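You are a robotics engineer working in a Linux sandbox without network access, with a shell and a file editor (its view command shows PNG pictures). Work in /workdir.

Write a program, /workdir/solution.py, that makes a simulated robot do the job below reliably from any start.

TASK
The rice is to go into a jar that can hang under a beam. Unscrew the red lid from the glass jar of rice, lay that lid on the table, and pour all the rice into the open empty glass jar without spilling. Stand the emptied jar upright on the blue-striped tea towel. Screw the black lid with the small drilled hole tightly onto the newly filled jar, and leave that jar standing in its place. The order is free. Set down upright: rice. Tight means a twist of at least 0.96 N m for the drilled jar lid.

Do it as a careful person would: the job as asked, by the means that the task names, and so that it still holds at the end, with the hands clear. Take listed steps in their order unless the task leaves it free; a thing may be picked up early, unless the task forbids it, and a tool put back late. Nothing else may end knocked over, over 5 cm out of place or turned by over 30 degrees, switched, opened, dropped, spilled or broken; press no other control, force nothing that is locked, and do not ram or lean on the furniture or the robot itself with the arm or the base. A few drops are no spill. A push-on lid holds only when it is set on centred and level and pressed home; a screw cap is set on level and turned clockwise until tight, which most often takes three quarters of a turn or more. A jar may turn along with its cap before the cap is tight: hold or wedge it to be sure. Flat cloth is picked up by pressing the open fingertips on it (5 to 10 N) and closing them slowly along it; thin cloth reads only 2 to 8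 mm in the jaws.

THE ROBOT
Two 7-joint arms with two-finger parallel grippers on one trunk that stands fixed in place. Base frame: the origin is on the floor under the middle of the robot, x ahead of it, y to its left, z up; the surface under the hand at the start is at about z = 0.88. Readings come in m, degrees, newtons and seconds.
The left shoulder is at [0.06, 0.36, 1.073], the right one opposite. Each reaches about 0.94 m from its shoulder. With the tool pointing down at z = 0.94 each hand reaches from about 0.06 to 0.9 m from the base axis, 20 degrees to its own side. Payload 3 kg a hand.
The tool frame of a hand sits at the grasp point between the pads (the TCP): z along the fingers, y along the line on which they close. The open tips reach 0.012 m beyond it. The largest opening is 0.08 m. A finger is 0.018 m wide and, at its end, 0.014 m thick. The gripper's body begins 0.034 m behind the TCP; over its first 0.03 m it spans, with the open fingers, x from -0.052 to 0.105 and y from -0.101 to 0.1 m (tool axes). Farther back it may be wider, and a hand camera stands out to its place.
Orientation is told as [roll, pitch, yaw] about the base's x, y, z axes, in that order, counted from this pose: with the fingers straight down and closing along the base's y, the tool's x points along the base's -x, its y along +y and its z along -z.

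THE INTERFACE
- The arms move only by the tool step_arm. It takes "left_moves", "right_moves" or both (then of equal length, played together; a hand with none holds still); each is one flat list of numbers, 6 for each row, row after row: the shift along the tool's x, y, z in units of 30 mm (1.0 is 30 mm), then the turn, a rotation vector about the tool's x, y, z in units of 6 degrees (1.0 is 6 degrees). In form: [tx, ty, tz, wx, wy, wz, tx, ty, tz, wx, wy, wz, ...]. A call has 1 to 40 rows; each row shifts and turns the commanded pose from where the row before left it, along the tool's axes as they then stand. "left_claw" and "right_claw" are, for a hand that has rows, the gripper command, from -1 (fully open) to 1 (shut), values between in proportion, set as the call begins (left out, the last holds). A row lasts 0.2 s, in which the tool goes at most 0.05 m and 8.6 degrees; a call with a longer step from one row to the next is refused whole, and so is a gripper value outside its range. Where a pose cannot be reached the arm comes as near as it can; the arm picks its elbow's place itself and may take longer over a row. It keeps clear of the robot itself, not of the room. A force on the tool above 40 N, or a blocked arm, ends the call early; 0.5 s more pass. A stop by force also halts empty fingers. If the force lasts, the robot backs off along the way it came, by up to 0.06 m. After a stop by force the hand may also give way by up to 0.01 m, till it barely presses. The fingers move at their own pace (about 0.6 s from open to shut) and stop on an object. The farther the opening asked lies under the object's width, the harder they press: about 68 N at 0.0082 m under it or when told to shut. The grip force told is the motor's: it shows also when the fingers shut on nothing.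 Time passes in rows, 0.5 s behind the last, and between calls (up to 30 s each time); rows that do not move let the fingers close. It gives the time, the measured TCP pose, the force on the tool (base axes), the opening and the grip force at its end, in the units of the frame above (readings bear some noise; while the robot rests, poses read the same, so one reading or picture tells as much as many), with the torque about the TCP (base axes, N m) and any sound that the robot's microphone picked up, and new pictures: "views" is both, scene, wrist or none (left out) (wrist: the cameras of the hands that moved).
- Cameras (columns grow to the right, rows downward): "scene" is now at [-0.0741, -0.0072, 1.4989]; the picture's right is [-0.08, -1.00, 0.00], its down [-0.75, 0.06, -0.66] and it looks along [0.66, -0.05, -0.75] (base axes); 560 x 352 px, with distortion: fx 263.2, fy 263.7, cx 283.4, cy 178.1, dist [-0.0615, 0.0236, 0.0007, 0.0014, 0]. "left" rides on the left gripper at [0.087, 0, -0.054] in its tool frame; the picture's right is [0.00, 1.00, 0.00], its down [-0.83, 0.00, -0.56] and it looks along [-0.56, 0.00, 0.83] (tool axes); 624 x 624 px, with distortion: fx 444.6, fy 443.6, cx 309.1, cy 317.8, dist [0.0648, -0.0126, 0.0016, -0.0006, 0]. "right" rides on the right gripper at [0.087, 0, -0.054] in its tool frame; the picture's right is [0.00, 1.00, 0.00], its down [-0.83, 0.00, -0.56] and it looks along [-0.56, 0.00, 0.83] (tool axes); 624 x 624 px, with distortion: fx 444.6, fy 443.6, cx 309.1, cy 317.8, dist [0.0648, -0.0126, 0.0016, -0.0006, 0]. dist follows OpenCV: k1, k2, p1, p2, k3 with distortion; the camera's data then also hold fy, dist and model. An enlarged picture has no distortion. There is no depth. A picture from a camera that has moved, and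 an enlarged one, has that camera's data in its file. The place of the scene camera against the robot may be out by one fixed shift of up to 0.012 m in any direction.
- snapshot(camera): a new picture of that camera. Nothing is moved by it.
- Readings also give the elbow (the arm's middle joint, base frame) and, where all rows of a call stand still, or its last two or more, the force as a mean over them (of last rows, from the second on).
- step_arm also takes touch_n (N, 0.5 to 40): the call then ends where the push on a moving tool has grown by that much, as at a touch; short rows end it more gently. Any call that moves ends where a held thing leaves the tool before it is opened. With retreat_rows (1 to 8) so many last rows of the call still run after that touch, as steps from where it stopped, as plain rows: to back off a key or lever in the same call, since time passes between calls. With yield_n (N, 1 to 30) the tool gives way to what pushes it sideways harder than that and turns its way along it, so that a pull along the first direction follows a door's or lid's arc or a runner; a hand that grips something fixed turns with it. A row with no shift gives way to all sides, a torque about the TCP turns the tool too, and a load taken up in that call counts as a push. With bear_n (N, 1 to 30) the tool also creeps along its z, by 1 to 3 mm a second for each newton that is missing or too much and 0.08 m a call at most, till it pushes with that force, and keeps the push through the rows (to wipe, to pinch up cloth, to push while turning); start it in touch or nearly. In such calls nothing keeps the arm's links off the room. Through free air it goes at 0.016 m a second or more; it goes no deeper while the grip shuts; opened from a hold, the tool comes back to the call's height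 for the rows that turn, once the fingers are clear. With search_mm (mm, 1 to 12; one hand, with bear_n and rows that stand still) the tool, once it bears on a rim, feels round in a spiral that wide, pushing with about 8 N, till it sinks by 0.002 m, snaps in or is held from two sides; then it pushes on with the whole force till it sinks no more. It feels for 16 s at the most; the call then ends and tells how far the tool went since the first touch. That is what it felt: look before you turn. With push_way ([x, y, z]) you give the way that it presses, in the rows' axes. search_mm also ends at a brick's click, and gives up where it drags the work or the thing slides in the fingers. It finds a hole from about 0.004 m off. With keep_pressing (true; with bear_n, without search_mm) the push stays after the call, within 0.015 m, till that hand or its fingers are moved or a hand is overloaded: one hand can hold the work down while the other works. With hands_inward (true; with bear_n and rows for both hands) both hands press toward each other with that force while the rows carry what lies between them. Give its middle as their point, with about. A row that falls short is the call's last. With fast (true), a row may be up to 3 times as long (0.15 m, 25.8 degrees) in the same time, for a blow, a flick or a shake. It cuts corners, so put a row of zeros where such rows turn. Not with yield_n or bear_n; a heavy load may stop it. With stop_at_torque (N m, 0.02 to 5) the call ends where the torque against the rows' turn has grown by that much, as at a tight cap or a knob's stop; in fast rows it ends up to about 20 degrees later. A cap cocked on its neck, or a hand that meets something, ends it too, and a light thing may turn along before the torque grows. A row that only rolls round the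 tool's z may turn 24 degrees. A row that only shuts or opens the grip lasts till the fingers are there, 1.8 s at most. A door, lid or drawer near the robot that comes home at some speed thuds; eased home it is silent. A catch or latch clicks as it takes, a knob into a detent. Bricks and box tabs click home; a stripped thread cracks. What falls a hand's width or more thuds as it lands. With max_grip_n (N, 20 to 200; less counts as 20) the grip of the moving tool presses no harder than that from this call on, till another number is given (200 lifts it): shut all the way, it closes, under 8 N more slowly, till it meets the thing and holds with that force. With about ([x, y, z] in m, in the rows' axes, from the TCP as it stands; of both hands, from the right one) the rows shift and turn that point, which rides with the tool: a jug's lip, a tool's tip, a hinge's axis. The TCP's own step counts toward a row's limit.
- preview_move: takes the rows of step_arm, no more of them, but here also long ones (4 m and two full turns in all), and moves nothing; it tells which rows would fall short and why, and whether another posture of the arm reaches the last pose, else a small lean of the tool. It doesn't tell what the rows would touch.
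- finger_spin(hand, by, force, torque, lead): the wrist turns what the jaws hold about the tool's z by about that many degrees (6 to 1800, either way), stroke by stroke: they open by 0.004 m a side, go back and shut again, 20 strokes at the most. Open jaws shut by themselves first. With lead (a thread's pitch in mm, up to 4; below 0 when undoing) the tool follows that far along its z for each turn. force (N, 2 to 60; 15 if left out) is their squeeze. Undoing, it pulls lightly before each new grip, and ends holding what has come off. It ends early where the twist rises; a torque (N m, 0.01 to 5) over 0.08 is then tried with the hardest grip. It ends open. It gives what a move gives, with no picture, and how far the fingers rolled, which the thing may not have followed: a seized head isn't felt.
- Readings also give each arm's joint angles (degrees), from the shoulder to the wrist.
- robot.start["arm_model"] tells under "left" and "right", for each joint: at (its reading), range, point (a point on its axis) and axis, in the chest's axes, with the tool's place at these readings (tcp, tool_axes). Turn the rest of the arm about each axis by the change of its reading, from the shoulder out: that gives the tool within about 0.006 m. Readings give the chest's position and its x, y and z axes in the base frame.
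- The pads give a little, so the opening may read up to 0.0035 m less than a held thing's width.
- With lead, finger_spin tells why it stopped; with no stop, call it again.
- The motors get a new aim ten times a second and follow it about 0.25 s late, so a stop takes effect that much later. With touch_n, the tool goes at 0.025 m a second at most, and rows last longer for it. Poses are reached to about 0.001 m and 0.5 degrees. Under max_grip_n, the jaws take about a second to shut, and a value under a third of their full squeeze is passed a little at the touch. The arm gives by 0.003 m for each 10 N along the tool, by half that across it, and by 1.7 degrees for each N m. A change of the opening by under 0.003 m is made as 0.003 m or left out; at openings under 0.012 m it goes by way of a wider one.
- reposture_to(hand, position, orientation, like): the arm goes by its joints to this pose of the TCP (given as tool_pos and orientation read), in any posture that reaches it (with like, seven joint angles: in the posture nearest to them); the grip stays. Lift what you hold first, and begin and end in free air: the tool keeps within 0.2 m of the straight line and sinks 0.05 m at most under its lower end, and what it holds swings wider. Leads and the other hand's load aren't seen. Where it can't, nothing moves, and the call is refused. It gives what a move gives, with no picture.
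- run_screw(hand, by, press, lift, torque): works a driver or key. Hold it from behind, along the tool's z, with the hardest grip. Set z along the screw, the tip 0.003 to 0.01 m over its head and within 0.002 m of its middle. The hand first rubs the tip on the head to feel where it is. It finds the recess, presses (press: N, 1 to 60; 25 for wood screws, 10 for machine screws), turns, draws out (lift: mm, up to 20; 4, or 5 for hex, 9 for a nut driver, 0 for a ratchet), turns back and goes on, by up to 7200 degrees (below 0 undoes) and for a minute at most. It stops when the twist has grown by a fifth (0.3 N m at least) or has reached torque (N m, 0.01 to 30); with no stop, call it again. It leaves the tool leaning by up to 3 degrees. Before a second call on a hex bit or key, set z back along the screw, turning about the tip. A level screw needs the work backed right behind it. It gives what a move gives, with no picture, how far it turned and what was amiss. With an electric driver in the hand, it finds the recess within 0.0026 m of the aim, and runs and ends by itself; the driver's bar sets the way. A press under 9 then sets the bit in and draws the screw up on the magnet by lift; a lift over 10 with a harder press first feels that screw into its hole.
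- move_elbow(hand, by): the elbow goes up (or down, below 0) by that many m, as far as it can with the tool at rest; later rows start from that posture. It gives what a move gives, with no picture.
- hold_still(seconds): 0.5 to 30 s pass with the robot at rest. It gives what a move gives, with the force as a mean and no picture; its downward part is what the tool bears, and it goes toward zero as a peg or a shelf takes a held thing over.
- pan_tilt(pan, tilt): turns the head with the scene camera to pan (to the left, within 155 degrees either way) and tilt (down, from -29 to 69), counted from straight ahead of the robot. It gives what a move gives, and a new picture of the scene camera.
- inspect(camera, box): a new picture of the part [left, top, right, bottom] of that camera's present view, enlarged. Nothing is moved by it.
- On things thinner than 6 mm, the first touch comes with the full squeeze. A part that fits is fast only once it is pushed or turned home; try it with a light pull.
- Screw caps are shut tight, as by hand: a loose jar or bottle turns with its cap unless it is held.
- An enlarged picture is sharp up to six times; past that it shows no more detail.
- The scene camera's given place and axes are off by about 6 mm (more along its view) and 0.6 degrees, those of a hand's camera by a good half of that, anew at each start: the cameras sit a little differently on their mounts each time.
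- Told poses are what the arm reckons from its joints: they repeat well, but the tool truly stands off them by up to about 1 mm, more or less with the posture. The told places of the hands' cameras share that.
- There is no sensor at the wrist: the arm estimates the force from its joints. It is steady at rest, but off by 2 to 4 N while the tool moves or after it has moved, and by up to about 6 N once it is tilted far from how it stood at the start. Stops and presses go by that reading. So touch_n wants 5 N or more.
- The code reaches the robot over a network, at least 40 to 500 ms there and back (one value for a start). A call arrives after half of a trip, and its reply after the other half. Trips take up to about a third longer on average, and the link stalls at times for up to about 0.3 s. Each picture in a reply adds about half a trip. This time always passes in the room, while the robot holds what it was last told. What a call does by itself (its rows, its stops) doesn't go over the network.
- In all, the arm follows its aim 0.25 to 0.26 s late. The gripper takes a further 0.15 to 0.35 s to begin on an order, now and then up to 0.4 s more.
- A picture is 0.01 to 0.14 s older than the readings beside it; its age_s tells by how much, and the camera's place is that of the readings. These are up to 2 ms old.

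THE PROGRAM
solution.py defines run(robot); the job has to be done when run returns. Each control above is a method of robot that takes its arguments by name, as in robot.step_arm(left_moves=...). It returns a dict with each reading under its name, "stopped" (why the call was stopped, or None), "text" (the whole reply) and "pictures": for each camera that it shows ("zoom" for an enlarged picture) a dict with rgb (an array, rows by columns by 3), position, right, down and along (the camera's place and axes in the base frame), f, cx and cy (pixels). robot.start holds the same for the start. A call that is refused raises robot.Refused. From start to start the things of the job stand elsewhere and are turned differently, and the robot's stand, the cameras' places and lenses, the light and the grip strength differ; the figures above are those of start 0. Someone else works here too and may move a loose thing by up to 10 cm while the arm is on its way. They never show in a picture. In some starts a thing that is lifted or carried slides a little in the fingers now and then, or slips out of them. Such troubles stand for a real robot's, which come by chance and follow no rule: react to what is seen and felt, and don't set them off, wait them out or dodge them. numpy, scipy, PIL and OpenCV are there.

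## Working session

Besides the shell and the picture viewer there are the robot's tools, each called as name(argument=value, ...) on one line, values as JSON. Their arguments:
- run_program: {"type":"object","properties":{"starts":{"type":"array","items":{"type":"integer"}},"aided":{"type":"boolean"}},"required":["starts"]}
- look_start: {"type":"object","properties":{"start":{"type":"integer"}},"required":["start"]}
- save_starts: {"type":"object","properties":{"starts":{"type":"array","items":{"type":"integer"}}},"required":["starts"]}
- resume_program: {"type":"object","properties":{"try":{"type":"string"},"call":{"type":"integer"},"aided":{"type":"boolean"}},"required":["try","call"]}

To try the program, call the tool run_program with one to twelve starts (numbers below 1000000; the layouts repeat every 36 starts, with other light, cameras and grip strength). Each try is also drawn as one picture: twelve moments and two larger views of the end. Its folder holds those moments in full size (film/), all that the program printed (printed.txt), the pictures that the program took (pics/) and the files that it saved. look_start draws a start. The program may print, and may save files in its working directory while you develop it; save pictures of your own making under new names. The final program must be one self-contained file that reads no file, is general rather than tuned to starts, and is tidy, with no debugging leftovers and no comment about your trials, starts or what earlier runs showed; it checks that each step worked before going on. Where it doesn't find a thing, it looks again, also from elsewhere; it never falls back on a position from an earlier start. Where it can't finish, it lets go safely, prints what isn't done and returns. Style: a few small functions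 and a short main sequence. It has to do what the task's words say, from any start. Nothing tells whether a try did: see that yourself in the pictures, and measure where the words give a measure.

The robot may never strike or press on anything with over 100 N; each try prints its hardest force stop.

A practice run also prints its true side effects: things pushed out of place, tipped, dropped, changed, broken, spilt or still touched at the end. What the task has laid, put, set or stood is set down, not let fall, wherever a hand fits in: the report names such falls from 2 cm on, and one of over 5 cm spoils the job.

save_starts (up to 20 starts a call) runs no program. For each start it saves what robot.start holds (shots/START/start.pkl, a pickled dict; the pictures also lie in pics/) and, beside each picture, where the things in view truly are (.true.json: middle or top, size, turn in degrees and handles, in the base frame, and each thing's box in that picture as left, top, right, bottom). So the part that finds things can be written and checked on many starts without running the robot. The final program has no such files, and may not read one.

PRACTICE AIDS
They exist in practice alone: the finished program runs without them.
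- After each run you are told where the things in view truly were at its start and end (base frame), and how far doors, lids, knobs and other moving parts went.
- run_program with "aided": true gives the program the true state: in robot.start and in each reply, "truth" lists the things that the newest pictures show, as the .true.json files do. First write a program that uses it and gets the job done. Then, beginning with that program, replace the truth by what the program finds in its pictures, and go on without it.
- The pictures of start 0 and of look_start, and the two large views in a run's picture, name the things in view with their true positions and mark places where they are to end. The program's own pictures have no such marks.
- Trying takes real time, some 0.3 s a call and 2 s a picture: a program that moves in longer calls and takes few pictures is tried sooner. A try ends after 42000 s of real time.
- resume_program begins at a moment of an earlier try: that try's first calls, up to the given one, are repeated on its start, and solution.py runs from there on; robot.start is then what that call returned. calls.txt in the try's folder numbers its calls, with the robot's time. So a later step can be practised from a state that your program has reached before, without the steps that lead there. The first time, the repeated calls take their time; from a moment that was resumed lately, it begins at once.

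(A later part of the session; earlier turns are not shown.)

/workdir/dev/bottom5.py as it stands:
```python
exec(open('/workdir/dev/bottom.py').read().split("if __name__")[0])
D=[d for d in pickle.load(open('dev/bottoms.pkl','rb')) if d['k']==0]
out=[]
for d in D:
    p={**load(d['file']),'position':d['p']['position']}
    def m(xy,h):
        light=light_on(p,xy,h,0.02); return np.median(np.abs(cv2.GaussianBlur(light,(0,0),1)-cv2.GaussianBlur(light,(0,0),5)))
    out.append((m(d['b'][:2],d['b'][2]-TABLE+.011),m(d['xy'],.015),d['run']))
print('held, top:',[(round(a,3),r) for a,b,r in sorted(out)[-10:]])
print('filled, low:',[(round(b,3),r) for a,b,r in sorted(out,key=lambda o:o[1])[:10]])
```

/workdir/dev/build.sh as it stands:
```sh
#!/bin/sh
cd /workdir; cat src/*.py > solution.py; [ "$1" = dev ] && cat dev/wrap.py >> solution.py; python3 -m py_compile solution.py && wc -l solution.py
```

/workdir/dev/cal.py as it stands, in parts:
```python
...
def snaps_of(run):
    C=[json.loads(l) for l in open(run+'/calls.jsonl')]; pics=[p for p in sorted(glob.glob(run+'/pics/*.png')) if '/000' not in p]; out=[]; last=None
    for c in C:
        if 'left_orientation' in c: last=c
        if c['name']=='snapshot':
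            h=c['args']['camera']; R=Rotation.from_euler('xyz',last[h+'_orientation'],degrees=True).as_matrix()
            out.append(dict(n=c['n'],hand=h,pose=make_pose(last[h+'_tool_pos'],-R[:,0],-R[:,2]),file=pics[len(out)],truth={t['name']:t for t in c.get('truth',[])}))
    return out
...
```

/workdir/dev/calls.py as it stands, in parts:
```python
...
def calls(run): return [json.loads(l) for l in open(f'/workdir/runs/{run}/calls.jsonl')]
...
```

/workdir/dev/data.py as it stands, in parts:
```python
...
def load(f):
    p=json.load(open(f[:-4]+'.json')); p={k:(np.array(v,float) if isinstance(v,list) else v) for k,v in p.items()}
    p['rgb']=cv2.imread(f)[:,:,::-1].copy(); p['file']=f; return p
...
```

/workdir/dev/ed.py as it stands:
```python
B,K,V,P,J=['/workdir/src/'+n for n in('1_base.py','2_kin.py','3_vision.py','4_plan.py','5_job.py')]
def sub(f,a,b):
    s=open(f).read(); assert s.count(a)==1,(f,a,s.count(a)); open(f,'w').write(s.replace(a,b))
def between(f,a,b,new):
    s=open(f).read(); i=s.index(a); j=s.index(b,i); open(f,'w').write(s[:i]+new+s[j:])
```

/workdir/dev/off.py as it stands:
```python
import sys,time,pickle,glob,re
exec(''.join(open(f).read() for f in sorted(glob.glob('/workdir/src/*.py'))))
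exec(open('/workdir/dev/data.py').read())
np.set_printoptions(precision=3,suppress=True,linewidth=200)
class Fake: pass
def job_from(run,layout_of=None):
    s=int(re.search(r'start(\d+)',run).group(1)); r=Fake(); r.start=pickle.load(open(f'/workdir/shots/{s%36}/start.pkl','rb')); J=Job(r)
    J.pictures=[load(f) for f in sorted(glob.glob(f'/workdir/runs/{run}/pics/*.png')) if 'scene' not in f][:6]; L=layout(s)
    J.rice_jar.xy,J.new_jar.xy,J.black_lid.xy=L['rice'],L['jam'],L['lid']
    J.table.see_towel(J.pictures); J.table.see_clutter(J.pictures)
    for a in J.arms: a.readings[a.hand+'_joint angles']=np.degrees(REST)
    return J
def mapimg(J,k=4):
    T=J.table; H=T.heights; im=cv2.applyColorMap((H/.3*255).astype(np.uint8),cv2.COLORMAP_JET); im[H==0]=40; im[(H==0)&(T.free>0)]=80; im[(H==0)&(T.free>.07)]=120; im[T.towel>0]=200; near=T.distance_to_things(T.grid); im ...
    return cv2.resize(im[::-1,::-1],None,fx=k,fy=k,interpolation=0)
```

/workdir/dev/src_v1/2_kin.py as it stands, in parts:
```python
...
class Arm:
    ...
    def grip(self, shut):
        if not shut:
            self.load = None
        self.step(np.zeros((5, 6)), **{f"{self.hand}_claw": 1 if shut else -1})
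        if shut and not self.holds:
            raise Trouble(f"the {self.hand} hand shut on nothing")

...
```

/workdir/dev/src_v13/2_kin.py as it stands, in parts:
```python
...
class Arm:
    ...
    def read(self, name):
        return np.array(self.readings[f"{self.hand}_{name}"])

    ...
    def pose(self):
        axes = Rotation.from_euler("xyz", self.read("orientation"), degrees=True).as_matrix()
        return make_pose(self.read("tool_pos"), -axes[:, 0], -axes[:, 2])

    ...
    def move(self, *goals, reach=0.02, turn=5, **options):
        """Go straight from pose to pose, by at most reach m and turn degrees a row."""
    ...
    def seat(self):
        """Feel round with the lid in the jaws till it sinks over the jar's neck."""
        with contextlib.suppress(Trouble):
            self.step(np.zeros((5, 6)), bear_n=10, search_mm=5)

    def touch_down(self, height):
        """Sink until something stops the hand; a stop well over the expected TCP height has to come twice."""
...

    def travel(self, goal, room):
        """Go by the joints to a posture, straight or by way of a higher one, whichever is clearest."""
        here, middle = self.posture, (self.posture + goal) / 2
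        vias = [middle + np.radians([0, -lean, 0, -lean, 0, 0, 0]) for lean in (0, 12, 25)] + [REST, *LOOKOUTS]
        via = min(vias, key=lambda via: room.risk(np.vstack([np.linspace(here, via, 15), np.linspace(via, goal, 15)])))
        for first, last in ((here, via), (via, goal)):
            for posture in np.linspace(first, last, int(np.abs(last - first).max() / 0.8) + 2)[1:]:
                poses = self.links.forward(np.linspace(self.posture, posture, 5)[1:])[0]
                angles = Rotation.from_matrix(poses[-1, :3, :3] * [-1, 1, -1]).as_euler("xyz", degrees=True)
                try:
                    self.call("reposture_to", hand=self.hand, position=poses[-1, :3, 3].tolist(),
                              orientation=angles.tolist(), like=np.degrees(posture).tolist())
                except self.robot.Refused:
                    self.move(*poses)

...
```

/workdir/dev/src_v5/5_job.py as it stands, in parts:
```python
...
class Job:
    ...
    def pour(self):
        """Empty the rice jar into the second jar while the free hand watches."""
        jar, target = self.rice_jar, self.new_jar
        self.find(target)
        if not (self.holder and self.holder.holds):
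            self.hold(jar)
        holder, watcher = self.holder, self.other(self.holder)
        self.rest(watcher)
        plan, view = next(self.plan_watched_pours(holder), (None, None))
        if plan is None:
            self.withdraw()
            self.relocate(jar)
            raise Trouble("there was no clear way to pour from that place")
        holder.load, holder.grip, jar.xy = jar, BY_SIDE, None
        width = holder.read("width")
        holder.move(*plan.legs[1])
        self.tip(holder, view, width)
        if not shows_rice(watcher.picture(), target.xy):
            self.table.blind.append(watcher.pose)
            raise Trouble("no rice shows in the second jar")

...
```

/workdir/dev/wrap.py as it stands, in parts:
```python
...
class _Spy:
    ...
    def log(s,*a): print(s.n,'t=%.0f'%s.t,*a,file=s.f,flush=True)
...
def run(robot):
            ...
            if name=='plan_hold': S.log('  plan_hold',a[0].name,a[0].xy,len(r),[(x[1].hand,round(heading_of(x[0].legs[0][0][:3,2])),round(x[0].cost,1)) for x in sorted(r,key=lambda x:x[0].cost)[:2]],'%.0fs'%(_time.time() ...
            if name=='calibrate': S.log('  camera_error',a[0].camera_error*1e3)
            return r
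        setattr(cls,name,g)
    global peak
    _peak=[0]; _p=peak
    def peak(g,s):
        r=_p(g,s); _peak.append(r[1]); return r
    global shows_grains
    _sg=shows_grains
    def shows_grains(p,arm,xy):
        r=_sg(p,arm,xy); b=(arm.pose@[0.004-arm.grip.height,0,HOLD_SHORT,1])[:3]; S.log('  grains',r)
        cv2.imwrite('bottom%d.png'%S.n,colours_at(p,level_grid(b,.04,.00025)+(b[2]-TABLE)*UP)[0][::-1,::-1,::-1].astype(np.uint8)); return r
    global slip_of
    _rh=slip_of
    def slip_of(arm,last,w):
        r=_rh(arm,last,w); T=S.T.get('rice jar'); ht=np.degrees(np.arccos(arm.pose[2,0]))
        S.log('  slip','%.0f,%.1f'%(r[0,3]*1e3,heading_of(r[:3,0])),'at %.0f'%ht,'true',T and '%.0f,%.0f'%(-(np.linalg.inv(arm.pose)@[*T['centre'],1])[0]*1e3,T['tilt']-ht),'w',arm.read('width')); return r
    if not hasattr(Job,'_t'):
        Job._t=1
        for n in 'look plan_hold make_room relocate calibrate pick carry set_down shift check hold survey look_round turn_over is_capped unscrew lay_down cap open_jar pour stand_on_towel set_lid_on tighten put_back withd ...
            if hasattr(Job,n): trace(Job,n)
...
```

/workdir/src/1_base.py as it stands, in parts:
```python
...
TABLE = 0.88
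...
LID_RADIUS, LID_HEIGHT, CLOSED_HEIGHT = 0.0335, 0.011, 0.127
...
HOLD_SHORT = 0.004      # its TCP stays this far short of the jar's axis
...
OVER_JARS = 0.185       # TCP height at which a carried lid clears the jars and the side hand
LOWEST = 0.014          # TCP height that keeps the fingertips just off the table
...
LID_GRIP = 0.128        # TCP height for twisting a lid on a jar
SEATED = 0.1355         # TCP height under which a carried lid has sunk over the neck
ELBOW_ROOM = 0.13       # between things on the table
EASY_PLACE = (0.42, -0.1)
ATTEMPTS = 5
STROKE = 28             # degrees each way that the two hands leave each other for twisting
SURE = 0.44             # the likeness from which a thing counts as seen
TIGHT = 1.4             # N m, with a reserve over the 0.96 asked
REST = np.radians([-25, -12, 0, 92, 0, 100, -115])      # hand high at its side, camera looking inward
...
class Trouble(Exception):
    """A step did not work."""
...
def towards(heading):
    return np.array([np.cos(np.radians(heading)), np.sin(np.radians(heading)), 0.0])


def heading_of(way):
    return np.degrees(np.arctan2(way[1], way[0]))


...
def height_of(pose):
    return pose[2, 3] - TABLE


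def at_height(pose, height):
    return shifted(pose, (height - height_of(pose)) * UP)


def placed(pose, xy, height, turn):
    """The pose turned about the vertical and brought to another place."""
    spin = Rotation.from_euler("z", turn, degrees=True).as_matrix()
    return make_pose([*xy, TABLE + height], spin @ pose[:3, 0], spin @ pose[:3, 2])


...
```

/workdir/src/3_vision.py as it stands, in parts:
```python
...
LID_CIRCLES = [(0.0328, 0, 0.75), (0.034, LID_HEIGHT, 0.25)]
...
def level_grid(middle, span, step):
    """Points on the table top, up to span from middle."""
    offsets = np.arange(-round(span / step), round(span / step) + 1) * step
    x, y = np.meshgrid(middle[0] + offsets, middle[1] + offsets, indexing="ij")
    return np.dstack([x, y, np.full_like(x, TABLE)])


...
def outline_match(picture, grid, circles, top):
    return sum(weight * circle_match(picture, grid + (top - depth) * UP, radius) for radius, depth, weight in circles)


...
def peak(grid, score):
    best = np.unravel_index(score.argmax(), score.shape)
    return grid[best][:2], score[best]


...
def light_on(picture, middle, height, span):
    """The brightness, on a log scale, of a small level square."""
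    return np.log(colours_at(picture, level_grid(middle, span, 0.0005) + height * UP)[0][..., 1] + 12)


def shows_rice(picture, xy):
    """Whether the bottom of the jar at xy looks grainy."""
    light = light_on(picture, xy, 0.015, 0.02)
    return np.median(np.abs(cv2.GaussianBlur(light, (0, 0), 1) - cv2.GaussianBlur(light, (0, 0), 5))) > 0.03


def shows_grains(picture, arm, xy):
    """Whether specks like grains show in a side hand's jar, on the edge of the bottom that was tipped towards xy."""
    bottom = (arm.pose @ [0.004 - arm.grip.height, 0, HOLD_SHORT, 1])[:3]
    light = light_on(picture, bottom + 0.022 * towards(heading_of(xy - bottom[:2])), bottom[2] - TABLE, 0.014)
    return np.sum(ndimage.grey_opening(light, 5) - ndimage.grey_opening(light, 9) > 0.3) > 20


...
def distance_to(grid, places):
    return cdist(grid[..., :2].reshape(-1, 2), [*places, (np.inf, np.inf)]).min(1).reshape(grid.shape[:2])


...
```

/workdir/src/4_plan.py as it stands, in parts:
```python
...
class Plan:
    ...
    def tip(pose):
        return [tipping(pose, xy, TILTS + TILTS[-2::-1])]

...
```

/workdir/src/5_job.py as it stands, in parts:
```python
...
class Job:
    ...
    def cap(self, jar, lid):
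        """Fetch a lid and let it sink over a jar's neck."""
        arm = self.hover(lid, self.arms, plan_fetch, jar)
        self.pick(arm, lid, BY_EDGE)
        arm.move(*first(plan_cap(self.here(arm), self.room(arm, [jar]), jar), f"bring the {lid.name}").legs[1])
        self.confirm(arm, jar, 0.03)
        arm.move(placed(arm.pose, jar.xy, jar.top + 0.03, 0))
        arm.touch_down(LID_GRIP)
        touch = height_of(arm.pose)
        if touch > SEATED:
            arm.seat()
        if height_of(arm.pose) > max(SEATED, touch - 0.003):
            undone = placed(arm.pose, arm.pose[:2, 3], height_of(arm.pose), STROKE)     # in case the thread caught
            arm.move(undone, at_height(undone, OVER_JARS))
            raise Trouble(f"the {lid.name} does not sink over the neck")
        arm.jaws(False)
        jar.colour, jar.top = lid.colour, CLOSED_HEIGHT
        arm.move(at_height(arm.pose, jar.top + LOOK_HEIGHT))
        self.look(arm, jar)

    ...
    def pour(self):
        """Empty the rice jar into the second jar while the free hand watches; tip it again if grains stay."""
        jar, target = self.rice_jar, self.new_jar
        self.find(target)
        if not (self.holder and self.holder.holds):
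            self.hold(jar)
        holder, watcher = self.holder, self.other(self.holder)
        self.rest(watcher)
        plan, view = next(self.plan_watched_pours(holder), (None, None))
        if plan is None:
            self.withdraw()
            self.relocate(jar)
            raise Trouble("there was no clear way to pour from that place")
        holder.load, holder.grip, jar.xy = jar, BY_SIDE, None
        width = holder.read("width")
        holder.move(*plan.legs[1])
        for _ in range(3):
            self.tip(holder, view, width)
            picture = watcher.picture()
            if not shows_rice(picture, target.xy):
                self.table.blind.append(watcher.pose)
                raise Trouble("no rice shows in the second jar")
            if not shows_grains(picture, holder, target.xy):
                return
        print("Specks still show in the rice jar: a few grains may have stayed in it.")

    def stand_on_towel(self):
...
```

```bash
cd /workdir; echo "print(sorted([(round(float(a/b),2),r) for a,b,r in out])[-6:])" >> dev/bottom5.py; python3 dev/bottom5.py | tail -1
python3 - <<'E'
exec(open('/workdir/dev/ed.py').read())
sub(V,'''def shows_rice(picture, xy):
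    """Whether the bottom of the jar at xy looks grainy."""
    light = light_on(picture, xy, 0.015, 0.02)
    return np.median(np.abs(cv2.GaussianBlur(light, (0, 0), 1) - cv2.GaussianBlur(light, (0, 0), 5))) > 0.03


def shows_grains(picture, arm, xy):
    """Whether specks like grains show in a side hand's jar, on the edge of the bottom that was tipped towards xy."""
    bottom = (arm.pose @ [0.004 - arm.grip.height, 0, HOLD_SHORT, 1])[:3]
    light = light_on(picture, bottom + 0.022 * towards(heading_of(xy - bottom[:2])), bottom[2] - TABLE, 0.014)
    return np.sum(ndimage.grey_opening(light, 5) - ndimage.grey_opening(light, 9) > 0.3) > 20
''','''def graininess(picture, xy, lift=0.0):
    """How grainy it looks just over the bottom of a jar at xy."""
    light = light_on(picture, xy, lift + 0.015, 0.02)
    return np.median(np.abs(cv2.GaussianBlur(light, (0, 0), 1) - cv2.GaussianBlur(light, (0, 0), 5)))
''')
sub(J,'''        width = holder.read("width")
        holder.move(*plan.legs[1])
        for _ in range(3):
            self.tip(holder, view, width)
            picture = watcher.picture()
            if not shows_rice(picture, target.xy):
                self.table.blind.append(watcher.pose)
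                raise Trouble("no rice shows in the second jar")
            if not shows_grains(picture, holder, target.xy):
                return
        print("Specks still show in the rice jar: a few grains may have stayed in it.")
''','''        width = holder.read("width")
        holder.move(*plan.legs[1])
        self.tip(holder, view, width)
        picture = watcher.picture()
        kept = graininess(picture, holder.pose[:2, 3], height_of(holder.pose) - holder.grip.height)
        if graininess(picture, target.xy) < max(kept, RICE_GRAIN):
            self.table.blind.append(watcher.pose)
            raise Trouble("the rice is not seen to have gone into the second jar")
''')
sub(J,'''"""Empty the rice jar into the second jar while the free hand watches; tip it again if grains stay."""''','''"""Empty the rice jar into the second jar while the free hand watches."""''')
sub(B,'''TIGHT = 1.4 ''','''RICE_GRAIN = 0.03       # the graininess from which a jar counts as holding rice
TIGHT = 1.4 ''')
sub(B,'ATTEMPTS = 5','ATTEMPTS = 7')
s=open('/workdir/dev/wrap.py').read()
a=s.index("    global shows_grains"); b=s.index("    global slip_of")
s=s[:a]+'''    global graininess
    _sg=graininess
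    def graininess(p,xy,lift=0.):
        r=_sg(p,xy,lift); S.log('  graininess %.3f lift %.3f'%(r,lift)); return r
'''+s[b:]
open('/workdir/dev/wrap.py','w').write(s)
E
grep -n "search_mm" runs/0[345]*/log.txt | sed 's/runs.//; s/.log.txt:[0-9]*:/ /; s/{.bear_n.: 10, .search_mm.: 5}//' | cut -c1-210
```

```text
[(0.52, '031_71'), (0.55, '033_80'), (0.58, '030_41'), (0.59, '054_337'), (0.73, '030_62'), (0.77, '051_260')]
030_start48 191 t=420    left  [0.2694, -0.2031, 1.012] F [-2.3, -1.5, 0.7] Tz 0.06 0.07 w 0.0684 g 68.0 ft hand): it sank and bears again, or is held from two sides; the commanded pose is now th lid -30.0 [0.2
031_start51 198 t=414    right  [0.3494, 0.0037, 1.0115] F [4.3, 1.0, 8.0] Tz 0.05 0.2 w 0.067 g 58.1  lid -77.0 [0.349, 0.004, 1.005] jar 100.0
032_start72 223 t=436    left  [0.2286, -0.0857, 1.0121] F [-6.3, -1.0, 7.8] Tz 0.2 0.06 w 0.0684 g 67.6  lid -118.0 [0.229, -0.085, 1.005] jar -44.0
033_start65 191 t=350    right  [0.373, 0.0292, 1.0118] F [-0.3, 1.0, -0.4] Tz 0.19 -0.14 w 0.0685 g 67.4 ght hand): it sank and bears again, or is held from two sides; the commanded pose is now t lid -120.0 [0
033_start83 198 t=390    left  [0.4138, 0.0356, 1.0132] F [0.5, -1.7, 2.4] Tz 0.14 -0.01 w 0.0685 g 67.7 ft hand): it sank and bears again, or is held from two sides; the commanded pose is now th lid -90.0 [0.4
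034_start86 186 t=400    right  [0.3714, 0.0773, 1.0142] F [-3.2, 3.7, 6.2] Tz 0.1 -0.04 w 0.0684 g 67.4  lid -120.0 [0.372, 0.077, 1.006] jar 99.0
034_start94 229 t=500    right  [0.2543, -0.0084, 1.0133] F [-2.5, 2.1, 4.6] Tz 0.1 0.0 w 0.0684 g 68.4  lid -88.0 [0.254, -0.008, 1.005] jar -146.0
034_start96 193 t=360    right  [0.3313, 0.1485, 1.0129] F [0.5, 0.0, 0.6] Tz 0.01 -0.06 w 0.0684 g 67.8 ght hand): it sank and bears again, or is held from two sides; the commanded pose is now t lid -90.0 [0.3
035_start100 320 t=549    right  [0.4533, -0.0706, 1.0188] F [-1.2, 1.0, 10.6] Tz 0.01 -0.09 w 0.0663 g 56.5  lid -135.0 [0.454, -0.071, 1.011] jar 101.0
035_start100 363 t=655    left  [0.4616, -0.064, 1.0074] F [-1.7, 0.7, 7.8] Tz -0.1 -0.04 w 0.0694 g 68.1  lid -1.0 [0.463, -0.066, 1.01] jar 103.0
035_start100 437 t=843    left  [0.4593, -0.0576, 1.0079] F [-5.1, -1.7, 10.8] Tz -0.16 0.08 w 0.0683 g 67.3  lid -142.0 [0.461, -0.06, 1.011] jar 105.0
035_start100 511 t=1030    left  [0.4667, -0.0607, 1.0068] F [0.6, -1.3, 8.4] Tz -0.06 0.2 w 0.0673 g 67.9  lid 73.0 [0.469, -0.063, 1.011] jar 105.0
035_start100 585 t=1217    left  [0.4628, -0.0559, 1.0081] F [-8.1, -2.8, 13.7] Tz -0.15 0.27 w 0.0679 g 67.2  lid -74.0 [0.464, -0.057, 1.011] jar 104.0
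035_start104 187 t=413    right  [0.2534, -0.0602, 1.0137] F [0.6, -1.1, -0.2] Tz 0.01 0.05 w 0.0663 g 66.3 ght hand): it sank and bears again, or is held from two sides; the commanded pose is now t lid -104.0 
035_start105 184 t=399    right  [0.4043, -0.1181, 1.0133] F [-1.2, 4.4, 6.8] Tz 0.13 0.08 w 0.0685 g 68.2  lid -118.0 [0.404, -0.118, 1.005] jar -150.0
036_start100 46 t=413    right  [0.4565, -0.0662, 1.0176] F [-0.7, 1.6, 9.4] Tz 0.08 0.05 w 0.0663 g 56.9  lid -165.0 [0.457, -0.066, 1.011] jar 101.0
036_start100 91 t=522    left  [0.4556, -0.0643, 1.0079] F [-2.0, -2.2, 7.6] Tz -0.11 0.09 w 0.0694 g 68.0  lid -32.0 [0.458, -0.067, 1.011] jar 102.0
036_start100 166 t=711    left  [0.4557, -0.0794, 1.0076] F [-0.9, 0.0, 8.0] Tz -0.13 0.14 w 0.0684 g 66.7  lid -173.0 [0.457, -0.081, 1.011] jar 104.0
043_start119 177 t=341    left  [0.4123, 0.0348, 1.013] F [0.7, 0.4, 1.8] Tz -0.13 -0.04 w 0.0685 g 67.8 ft hand): it sank and bears again, or is held from two sides; the commanded pose is now th lid -90.0 [0.4
043_start120 207 t=440    left  [0.2644, -0.1968, 1.012] F [0.2, 0.3, 0.2] Tz 0.0 0.16 w 0.0683 g 68.2 ft hand): it sank and bears again, or is held from two sides; the commanded pose is now th lid -30.0 [0.263
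044_start125 200 t=372    right  [0.3422, 0.0247, 1.0133] F [0.5, -0.1, 0.8] Tz -0.06 -0.06 w 0.0684 g 67.7 ght hand): it sank and bears again, or is held from two sides; the commanded pose is now t lid -120.0 
044_start136 200 t=420    right  [0.4506, -0.0616, 1.0183] F [-2.3, -4.8, 9.8] Tz 0.0 -0.28 w 0.0657 g 65.8  lid -75.0 [0.451, -0.062, 1.006] jar 114.0
047_start130 210 t=418    right  [0.2462, -0.0077, 1.0126] F [-0.9, -0.1, 0.4] Tz 0.19 0.0 w 0.0685 g 67.6 ght hand): it sank and bears again, or is held from two sides; the commanded pose is now t lid -90.0 [0
047_start132 195 t=367    right  [0.3363, 0.1538, 1.0137] F [-4.3, 1.7, 7.9] Tz 0.17 0.04 w 0.0685 g 67.9  lid -90.0 [0.337, 0.154, 1.006] jar -97.0
047_start133 182 t=347    right  [0.5204, 0.0874, 1.0131] F [2.2, 5.9, 8.2] Tz 0.06 -0.09 w 0.0684 g 68.0  lid -117.0 [0.52, 0.088, 1.005] jar -42.0
047_start135 197 t=489    right  [0.3594, -0.102, 1.0137] F [-0.9, -1.7, 1.7] Tz -0.18 -0.01 w 0.0684 g 68.4 ght hand): it sank and bears again, or is held from two sides; the commanded pose is now t lid -120.0
047_start162 189 t=431    left  [0.5553, -0.0766, 1.0178] F [-3.3, 2.6, 6.8] Tz 0.11 -0.11 w 0.0659 g 66.2  lid -45.0 [0.555, -0.077, 1.005] jar -148.0
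048_start162 192 t=435    left  [0.5511, -0.0827, 1.0136] F [2.6, 0.9, 8.4] Tz 0.01 -0.05 w 0.0662 g 67.6  lid -45.0 [0.551, -0.084, 1.005] jar -151.0
049_start173 184 t=346    right  [0.3798, 0.0338, 1.0149] F [-5.3, 1.3, 7.0] Tz -0.09 0.04 w 0.0684 g 67.7  lid -117.0 [0.38, 0.034, 1.006] jar 92.0
049_start183 203 t=428    right  [0.6583, -0.0997, 1.0197] F [-5.1, -4.4, 6.1] Tz -0.14 0.07 w 0.0659 g 66.3  lid -73.0 [0.659, -0.1, 1.005] jar 92.0
050_start149 200 t=476    right  [0.4132, -0.0156, 1.0134] F [3.8, -4.1, 12.3] Tz 0.14 -0.02 w 0.0684 g 68.3  lid -118.0 [0.413, -0.015, 1.005] jar 122.0
050_start174 211 t=425    right  [0.4556, -0.0411, 1.0135] F [-0.6, -1.9, 0.4] Tz 0.03 0.07 w 0.0684 g 68.0 ght hand): it sank and bears again, or is held from two sides; the commanded pose is now t lid -120.0 
051_start257 217 t=487    right  [0.4158, -0.0173, 1.0127] F [0.1, 0.6, -0.9] Tz -0.01 -0.26 w 0.0684 g 67.9 ght hand): it sank and bears again, or is held from two sides; the commanded pose is now t lid -120.0
051_start260 245 t=503    right  [0.509, 0.046, 1.0135] F [0.8, 5.1, 7.2] Tz 0.0 0.08 w 0.0684 g 67.6  lid -119.0 [0.508, 0.046, 1.005] jar -27.0
051_start263 234 t=575    left  [0.414, 0.0375, 1.0133] F [-0.4, 0.3, 1.3] Tz -0.17 0.04 w 0.0685 g 68.3 ft hand): it sank and bears again, or is held from two sides; the commanded pose is now th lid -90.0 [0.4
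052_start293 209 t=389    right  [0.4179, -0.0183, 1.0135] F [1.8, 1.1, -1.5] Tz 0.04 0.07 w 0.0684 g 67.8 ght hand): it sank and bears again, or is held from two sides; the commanded pose is now t lid -120.0 [
052_start303 268 t=516    right  [0.3433, 0.0134, 1.0131] F [-1.3, -4.9, 9.2] Tz -0.09 0.02 w 0.0684 g 68.0  lid -87.0 [0.343, 0.013, 1.005] jar 104.0
052_start317 200 t=459    right  [0.3797, 0.0288, 1.0144] F [-1.8, 2.7, 5.0] Tz 0.06 0.14 w 0.0683 g 68.4  lid -118.0 [0.38, 0.029, 1.005] jar 94.0
053_start299 213 t=430    left  [0.4117, 0.0349, 1.0134] F [0.4, 1.3, 2.2] Tz -0.12 -0.03 w 0.0684 g 68.0 ft hand): it sank and bears again, or is held from two sides; the commanded pose is now th lid -90.0 [0.
053_start325 225 t=449    right  [0.3453, -0.0932, 1.013] F [0.3, -0.2, 2.1] Tz -0.05 0.04 w 0.0684 g 68.1 ght hand): it sank and bears again, or is held from two sides; the commanded pose is now t lid -120.0 [
053_start332 319 t=675    right  [0.5063, 0.0502, 1.0136] F [-0.2, 0.5, 1.6] Tz -0.06 -0.01 w 0.0673 g 61.7 ght hand): it sank and bears again, or is held from two sides; the commanded pose is now t lid -110.0 
054_start263 213 t=515    left  [0.4137, 0.0373, 1.0128] F [0.6, 0.9, 1.6] Tz -0.02 0.08 w 0.0685 g 68.2 ft hand): it sank and bears again, or is held from two sides; the commanded pose is now th lid -90.0 [0.4
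054_start342 247 t=598    left  [0.5474, -0.077, 1.0197] F [3.8, -0.5, 7.1] Tz -0.01 -0.02 w 0.0662 g 67.6  lid -44.0 [0.547, -0.076, 1.012] jar -150.0
058_start24 215 t=427    right  [0.3306, 0.1479, 1.0124] F [0.1, -0.7, 0.5] Tz 0.07 0.03 w 0.0685 g 68.0 ght hand): it sank and bears again, or is held from two sides; the commanded pose is now t lid -90.0 [0.3
058_start4 440 t=1172    right  [0.2739, -0.1757, 1.0137] F [5.0, -1.0, 8.1] Tz 0.03 -0.01 w 0.0684 g 67.7  lid -90.0 [0.273, -0.177, 1.005] jar -43.0
```

```bash
cd /workdir; cat > dev/yaw.py <<'E'
import json,glob,sys,numpy as np
out=[]
for f in sorted(g for a in sys.argv[1:] for g in glob.glob(f'/workdir/runs/{a}*/calls.jsonl')):
    Y=[]
    for l in open(f):
        c=json.loads(l)
        for t in c.get('truth') or []:
            if t['name']=='jam jar': Y.append((t['yaw'],t['centre']))
    if Y: out.append((round((Y[-1][0]-Y[0][0]+180)%360-180),round(1e3*np.linalg.norm(np.subtract(Y[-1][1],Y[0][1]))),f.split('/')[-2]))
out.sort(key=lambda o:-abs(o[0])); print(len(out),out[:22]); print(sorted(out,key=lambda o:-o[1])[:8])
E
python3 dev/yaw.py 03 04 05; cat runs/057_start149/printed.txt
```

```text
138 [(-28, 12, '044_start126'), (16, 1, '035_start105'), (15, 4, '050_start149'), (13, 10, '039_start109'), (13, 3, '044_start136'), (13, 1, '052_start303'), (12, 7, '039_start108'), (12, 4, '049_start173'), (12, 8, '052_start317'), (11, 6, '054_start331'), (10, 4, '034_start94'), (9, 5, '031_start51'), (-8, 4, '046_start136'), (-8, 7, '050_start174'), (-8, 10, '052_start314'), (7, 4, '047_start132'), (7, 4, '047_start133'), (7, 8, '051_start259'), (-7, 1, '052_start323'), (-6, 4, '032_start42'), (5, 6, '049_start183'), (5, 3, '051_start260')]
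[(1, 280, '054_start342'), (-1, 133, '045_start136'), (-28, 12, '044_start126'), (3, 12, '035_start100'), (13, 10, '039_start109'), (-8, 10, '052_start314'), (12, 8, '052_start317'), (7, 8, '051_start259')]
before [ 0.4132 -0.0156  1.0136] w 0.0684 [('jam', [0.414, -0.017, 0.944], 2, 122.0), ('dri', [0.412, -0.015, 1.005], 2, -118.0)]
lifted [ 0.4115 -0.0155  1.0599] w 0.0684 [('jam', [0.412, -0.015, 0.989], 1, 140.0), ('dri', [0.411, -0.015, 1.051], 1, -90.0)]
```

```bash
cd /workdir; cat > dev/caps.py <<'E'
import json,glob,sys,re,numpy as np
out=[]
for f in sorted(g for a in sys.argv[1:] for g in glob.glob(f'/workdir/runs/{a}*/calls.jsonl')):
    log=open(f[:-11]+'log.txt').read(); m=re.search(r'^(\d+) t=\d+ cap ',log,re.M)
    if not m: continue
    C=[json.loads(l) for l in open(f)]; T={}
    for i,c in enumerate(C):
        for t in c.get('truth') or []: T[t['name']]=t
        if c['n']>int(m[1]) and c['args'].get('touch_n')==6 and c.get('stopped'):
            h='left' if 'left_moves' in c['args'] else 'right'; L,J=T.get('drilled jar lid'),T.get('jam jar')
            if L and J and c[h+'_tool_pos'][2]>1:
                d=np.subtract(L['centre'],J['centre'])*1e3; e=(np.subtract(c[h+'_tool_pos'],J['centre']))*1e3
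                out.append((d[2]>66,round((L['yaw']-J['yaw'])%30),np.round(d).astype(int).tolist(),np.round(e[:2],1).tolist(),h[0],c[h+'_width'],L.get('tilt'),f.split('/')[-2]))
            break
for s in (True,False):
    o=[x for x in out if x[0]==s]; print('unseated' if s else 'seated',len(o))
    print(' yaw%30',np.bincount([x[1]%30//5 for x in o],minlength=6),' |d|',np.bincount([int(round(np.hypot(*x[2][:2])*2)) for x in o]),' hands',sum(x[4]=='l' for x in o),'tilt',np.bincount([int(x[6] or 0) for x in o]))
    print(' tcp-jar',np.round(sorted(np.hypot(*x[3]) for x in o),1))
    if s: print(*o,sep='\n')
E
python3 dev/caps.py 03 04 05 | sed 's/np.True_, //'
```

```text
unseated 32
 yaw%30 [ 2  4  4 13  9  0]  |d| [ 0  0 11 17  4]  hands 8 tilt [24  7  1]
 tcp-jar [0.1 0.2 0.3 0.4 0.5 0.5 0.5 0.5 1.  1.1 1.1 1.1 1.2 1.3 1.3 1.3 1.4 1.5
 1.6 1.6 1.6 1.7 1.8 1.9 1.9 1.9 2.  2.  2.  2.5 2.8 3.2]
(22, [-1, -1, 68], [-0.2, 0.0], 'r', 0.0683, 0, '039_start109')
(19, [1, 1, 68], [1.0, 0.7], 'l', 0.0685, 0, '043_start119')
(6, [2, -1, 69], [3.2, 0.3], 'l', 0.0683, 0, '043_start120')
(6, [1, 1, 68], [1.4, 1.4], 'r', 0.0684, 0, '044_start125')
(8, [1, 1, 68], [0.8, 1.5], 'r', 0.0685, 0, '047_start130')
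(17, [1, 0, 68], [0.5, 0.1], 'r', 0.0685, 1, '047_start132')
(22, [-1, 1, 69], [-1.0, 1.2], 'r', 0.0684, 0, '047_start135')
(16, [-1, 0, 68], [-1.0, 0.9], 'l', 0.0659, 1, '047_start162')
(16, [-1, 1, 68], [-1.5, 2.4], 'l', 0.0662, 0, '048_start162')
(4, [-1, 0, 68], [-0.9, 0.9], 'r', 0.0662, 0, '048_start208')
(20, [-1, 1, 69], [-0.8, 1.1], 'r', 0.066, 0, '048_start219')
(12, [1, 1, 68], [1.2, 0.6], 'r', 0.0684, 1, '049_start173')
(20, [-1, 1, 69], [-1.5, 0.5], 'r', 0.0659, 2, '049_start183')
(21, [-1, 0, 67], [-0.3, -0.1], 'r', 0.0685, 0, '050_start145')
(15, [-1, 0, 68], [-0.4, 0.0], 'r', 0.0684, 0, '050_start149')
(24, [1, 1, 69], [0.8, 0.8], 'r', 0.0683, 0, '050_start150')
(21, [1, -1, 68], [1.6, -1.1], 'r', 0.0684, 1, '050_start174')
(15, [0, 1, 68], [0.1, 1.9], 'r', 0.0684, 0, '051_start257')
(5, [-1, -2, 68], [0.3, -1.1], 'r', 0.0684, 1, '051_start260')
(19, [1, 0, 68], [1.2, 1.3], 'l', 0.0685, 0, '051_start263')
(12, [-1, 0, 68], [0.0, 0.5], 'r', 0.0684, 0, '051_start281')
(15, [0, 1, 68], [-0.3, 1.1], 'r', 0.0684, 0, '052_start293')
(2, [1, -1, 68], [1.4, -0.7], 'r', 0.0684, 1, '052_start303')
(20, [-1, -1, 66], [-1.0, -1.7], 'r', 0.0684, 0, '052_start307')
(12, [1, 0, 68], [0.0, 0.1], 'r', 0.0683, 0, '052_start317')
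(19, [0, 2, 68], [-0.2, 1.9], 'l', 0.0684, 0, '053_start299')
(22, [1, -1, 68], [1.7, -1.0], 'r', 0.0684, 0, '053_start325')
(14, [1, -1, 68], [0.9, -0.5], 'r', 0.0676, 1, '053_start332')
(19, [2, 1, 68], [1.9, 1.7], 'l', 0.0685, 0, '054_start263')
(16, [1, 1, 68], [1.5, -0.3], 'l', 0.0662, 0, '054_start342')
(17, [1, 0, 68], [0.5, 0.2], 'r', 0.0685, 0, '058_start24')
(17, [-1, -1, 68], [-0.1, 0.5], 'r', 0.0684, 0, '058_start4')
seated 55
 yaw%30 [10 14  1 10 12  8]  |d| [46  0  7  2]  hands 2 tilt [54  0  0  0  0  0  1]
 tcp-jar [0.  0.  0.1 0.2 0.3 0.3 0.3 0.3 0.3 0.3 0.3 0.3 0.4 0.4 0.4 0.4 0.4 0.4
 0.5 0.5 0.6 0.6 0.6 0.6 0.6 0.6 0.6 0.6 0.6 0.7 0.7 0.8 0.8 0.8 0.8 0.8
 0.8 0.9 0.9 0.9 0.9 0.9 0.9 0.9 1.  1.1 1.1 1.1 1.1 1.1 1.1 1.2 1.3 1.5
 1.6]
```

```bash
cd /workdir; sed -n 1,25p dev/cal.py; cat > dev/sag.py <<'E'
exec(open('/workdir/dev/cal.py').read().split("def calibrations")[0])
def measure(picture,pose,slack):
    grid=level_grid(pose[:2,3],0.04,0.0005); near=distance_to(grid,[pose[:2,3]])<slack
    top=height_of(pose)-LOWEST+LID_HEIGHT
    fits=[]
    for sag in np.arange(-.003,.0101,.001):
        xy,m=peak(grid,near*outline_match(picture,grid,LID_CIRCLES,top-sag)); fits.append((m,sag,*((xy-pose[:2,3])@pose[:2,:2])))
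    return max(fits)
rows=[]
for run in sorted(glob.glob('runs/0[345][0-9]*/calls.jsonl')):
    run=run[:-12]; log=open(run+'/log.txt').read()
    cam=[np.array((x.split()+[0])[:3],float)/1e3 for x in re.findall(r'camera_error \[(.*?)\]',log)]
    if len(cam)<2: continue
    for s in snaps_of(run):
        T=s['truth'].get('drilled jar lid')
        if not T: continue
        rel=(np.linalg.inv(s['pose'])@[*T['centre'],1])[:3]*1e3
        if np.linalg.norm(rel)<20 and height_of(s['pose'])>.2 and s['pose'][2,2]<-.99:
            p=load(s['file']); p['position']=p['position']-s['pose'][:3,:3]@cam[-2:][s['hand']=='right']
            m=measure(p,s['pose'],.002); rows.append((rel[2]-8.5,m[1]*1e3,m[0],rel[0],m[2]*1e3,run[5:]))
R=np.array([r[:5] for r in rows]); print(len(R),'sag err',np.round(np.percentile(R[:,1]-R[:,0],[0,5,50,95,100]),1),'x err',np.round(np.percentile(R[:,4]-R[:,3],[0,5,50,95,100]),1),'match',np.round(np.percentile(R[:,2],[0,5,50]),2))
for r in sorted(rows,key=lambda r:-r[0])[:8]+sorted(rows,key=lambda r:-abs(r[1]-r[0]))[:8]: print(np.round(r[:5],2),r[5])
E
python3 dev/sag.py
```

```text
"""replay every calibration of the given runs"""
exec(open('/workdir/dev/off.py').read())
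import json
def snaps_of(run):
    C=[json.loads(l) for l in open(run+'/calls.jsonl')]; pics=[p for p in sorted(glob.glob(run+'/pics/*.png')) if '/000' not in p]; out=[]; last=None
    for c in C:
        if 'left_orientation' in c: last=c
        if c['name']=='snapshot':
            h=c['args']['camera']; R=Rotation.from_euler('xyz',last[h+'_orientation'],degrees=True).as_matrix()
            out.append(dict(n=c['n'],hand=h,pose=make_pose(last[h+'_tool_pos'],-R[:,0],-R[:,2]),file=pics[len(out)],truth={t['name']:t for t in c.get('truth',[])}))
    return out
def calibrations(run):
    S=snaps_of(run)
    for m in re.finditer(r'^(\d+) t=\d+ calibrate (\w+) (.*?) *$',open(run+'/log.txt').read(),re.M):
        s=[x for x in S if x['n']>int(m[1])][1:5]
        name='drilled jar lid' if 'black' in m[3] else 'rice jar'; T=[x['truth'][name] for x in s if name in x['truth']]
        th=Thing(m[3],'black' if 'black' in m[3] else 'red',LID_HEIGHT if 'black' in m[3] else CLOSED_HEIGHT,np.array(T[0]['centre'][:2]))
        yield m[2],th,s
if __name__=='__main__':
  for run in sys.argv[1:]:
    for hand,th,s in calibrations('runs/'+run):
        pics=[load(x['file']) for x in s]; terms=np.vstack([np.hstack([np.eye(2),x['pose'][:2,:2]]) for x in s]); g=level_grid(th.xy,.07,.0005); print(run,hand,th.name,[x['file'][-13:-4] for x in s])
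        for z in np.arange(-.016,.017,.004):
            ms,ps=zip(*(locate(p,g,th,z) for p in pics)); a=np.linalg.lstsq(terms,np.hstack(ps),rcond=None)[0]; r=(terms@a-np.hstack(ps))*1e3
            print('  %3.0f'%(z*1e3),np.round(ms,2),'miss %.1f'%np.linalg.norm(r),'err',np.round((a[:2]-th.xy)*1e3,1),'e',np.round(a[2:]*1e3,1),'seen(tool)',*[np.round((np.array(p)-th.xy)@x['pose'][:2,:2]*1e3,1) for p,x in zip(ps,s)])
126 sag err [-4.1 -1.9 -0.2  1.9  3.7] x err [-3.  -1.9 -0.4  1.3  3.1] match [0.32 0.46 0.55]
[ 6.9   5.    0.35 -0.27 -1.5 ] 049_start183
[ 4.7   4.    0.54 -0.35  1.5 ] 047_start162
[ 3.6   4.    0.53 -0.54 -0.25] 044_start136
[1.7  2.   0.6  0.31 0.68] 052_start317
[ 1.3   3.    0.61  0.43 -0.68] 030_start42
[ 1.1  -3.    0.59 -0.45  1.55] 050_start174
[1.   1.   0.61 0.33 0.43] 052_start314
[1.   0.   0.47 0.68 1.62] 035_start104
[ 1.1  -3.    0.59 -0.45  1.55] 050_start174
[ 0.3   4.    0.46  0.35 -1.3 ] 034_start93
[-1.6   1.    0.48 -0.34 -0.87] 031_start51
[ 0.5  -2.    0.58 -0.19  1.3 ] 034_start89
[ 0.3  -2.    0.59 -0.97  0.  ] 048_start162
[ 0.3  -2.    0.61 -0.3  -0.43] 047_start133
[-0.7  -3.    0.32 -2.74  0.37] 030_start48
[ 0.3  -2.    0.47  0.09  0.5 ] 035_start99
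```

```bash
cd /workdir; python3 - <<'E'
exec(open('/workdir/dev/ed.py').read())
sub(J,'''        arm.move(placed(arm.pose, jar.xy, jar.top + 0.03, 0))
        arm.touch_down(LID_GRIP)
        touch = height_of(arm.pose)
        if touch > SEATED:
            arm.seat()
        if height_of(arm.pose) > max(SEATED, touch - 0.003):
            undone = placed(arm.pose, arm.pose[:2, 3], height_of(arm.pose), STROKE)     # in case the thread caught
            arm.move(undone, at_height(undone, OVER_JARS))
            raise Trouble''','''        if not arm.sink_over(jar.xy):
            arm.move(at_height(arm.pose, OVER_JARS))
            raise Trouble''')
sub(K,'''    def travel(self, goal, room):''','''    def feel(self, xy):
        """Lower the lid in the jaws at xy till it meets the jar; return the TCP's height."""
        if height_of(self.pose) < OVER_NECK:
            self.move(at_height(self.pose, OVER_NECK))
        self.move(placed(self.pose, xy, OVER_NECK, 0))
        self.touch_down(LID_GRIP)
        return height_of(self.pose)

    def sink_over(self, xy):
        """Let the lid in the jaws sink over the neck of the jar at xy; return whether it did."""
        if self.feel(xy) < SEATED:
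            return True
        sunk = self.feel(xy + 0.006 * self.pose[:2, 1]) - 0.002     # off the middle, it rests on the rim
        if self.feel(xy) > sunk:
            self.seat()
        return height_of(self.pose) < sunk

    def travel(self, goal, room):''')
sub(B,'''SEATED = 0.1355 ''','''OVER_NECK = 0.155       # TCP height at which a carried lid just clears an open jar
SEATED = 0.1355 ''')
E
dev/build.sh dev; awk 'length>120' src/*.py; rm -rf dev/src_v14; cp -r src dev/src_v14
```

```text
1367 solution.py
```

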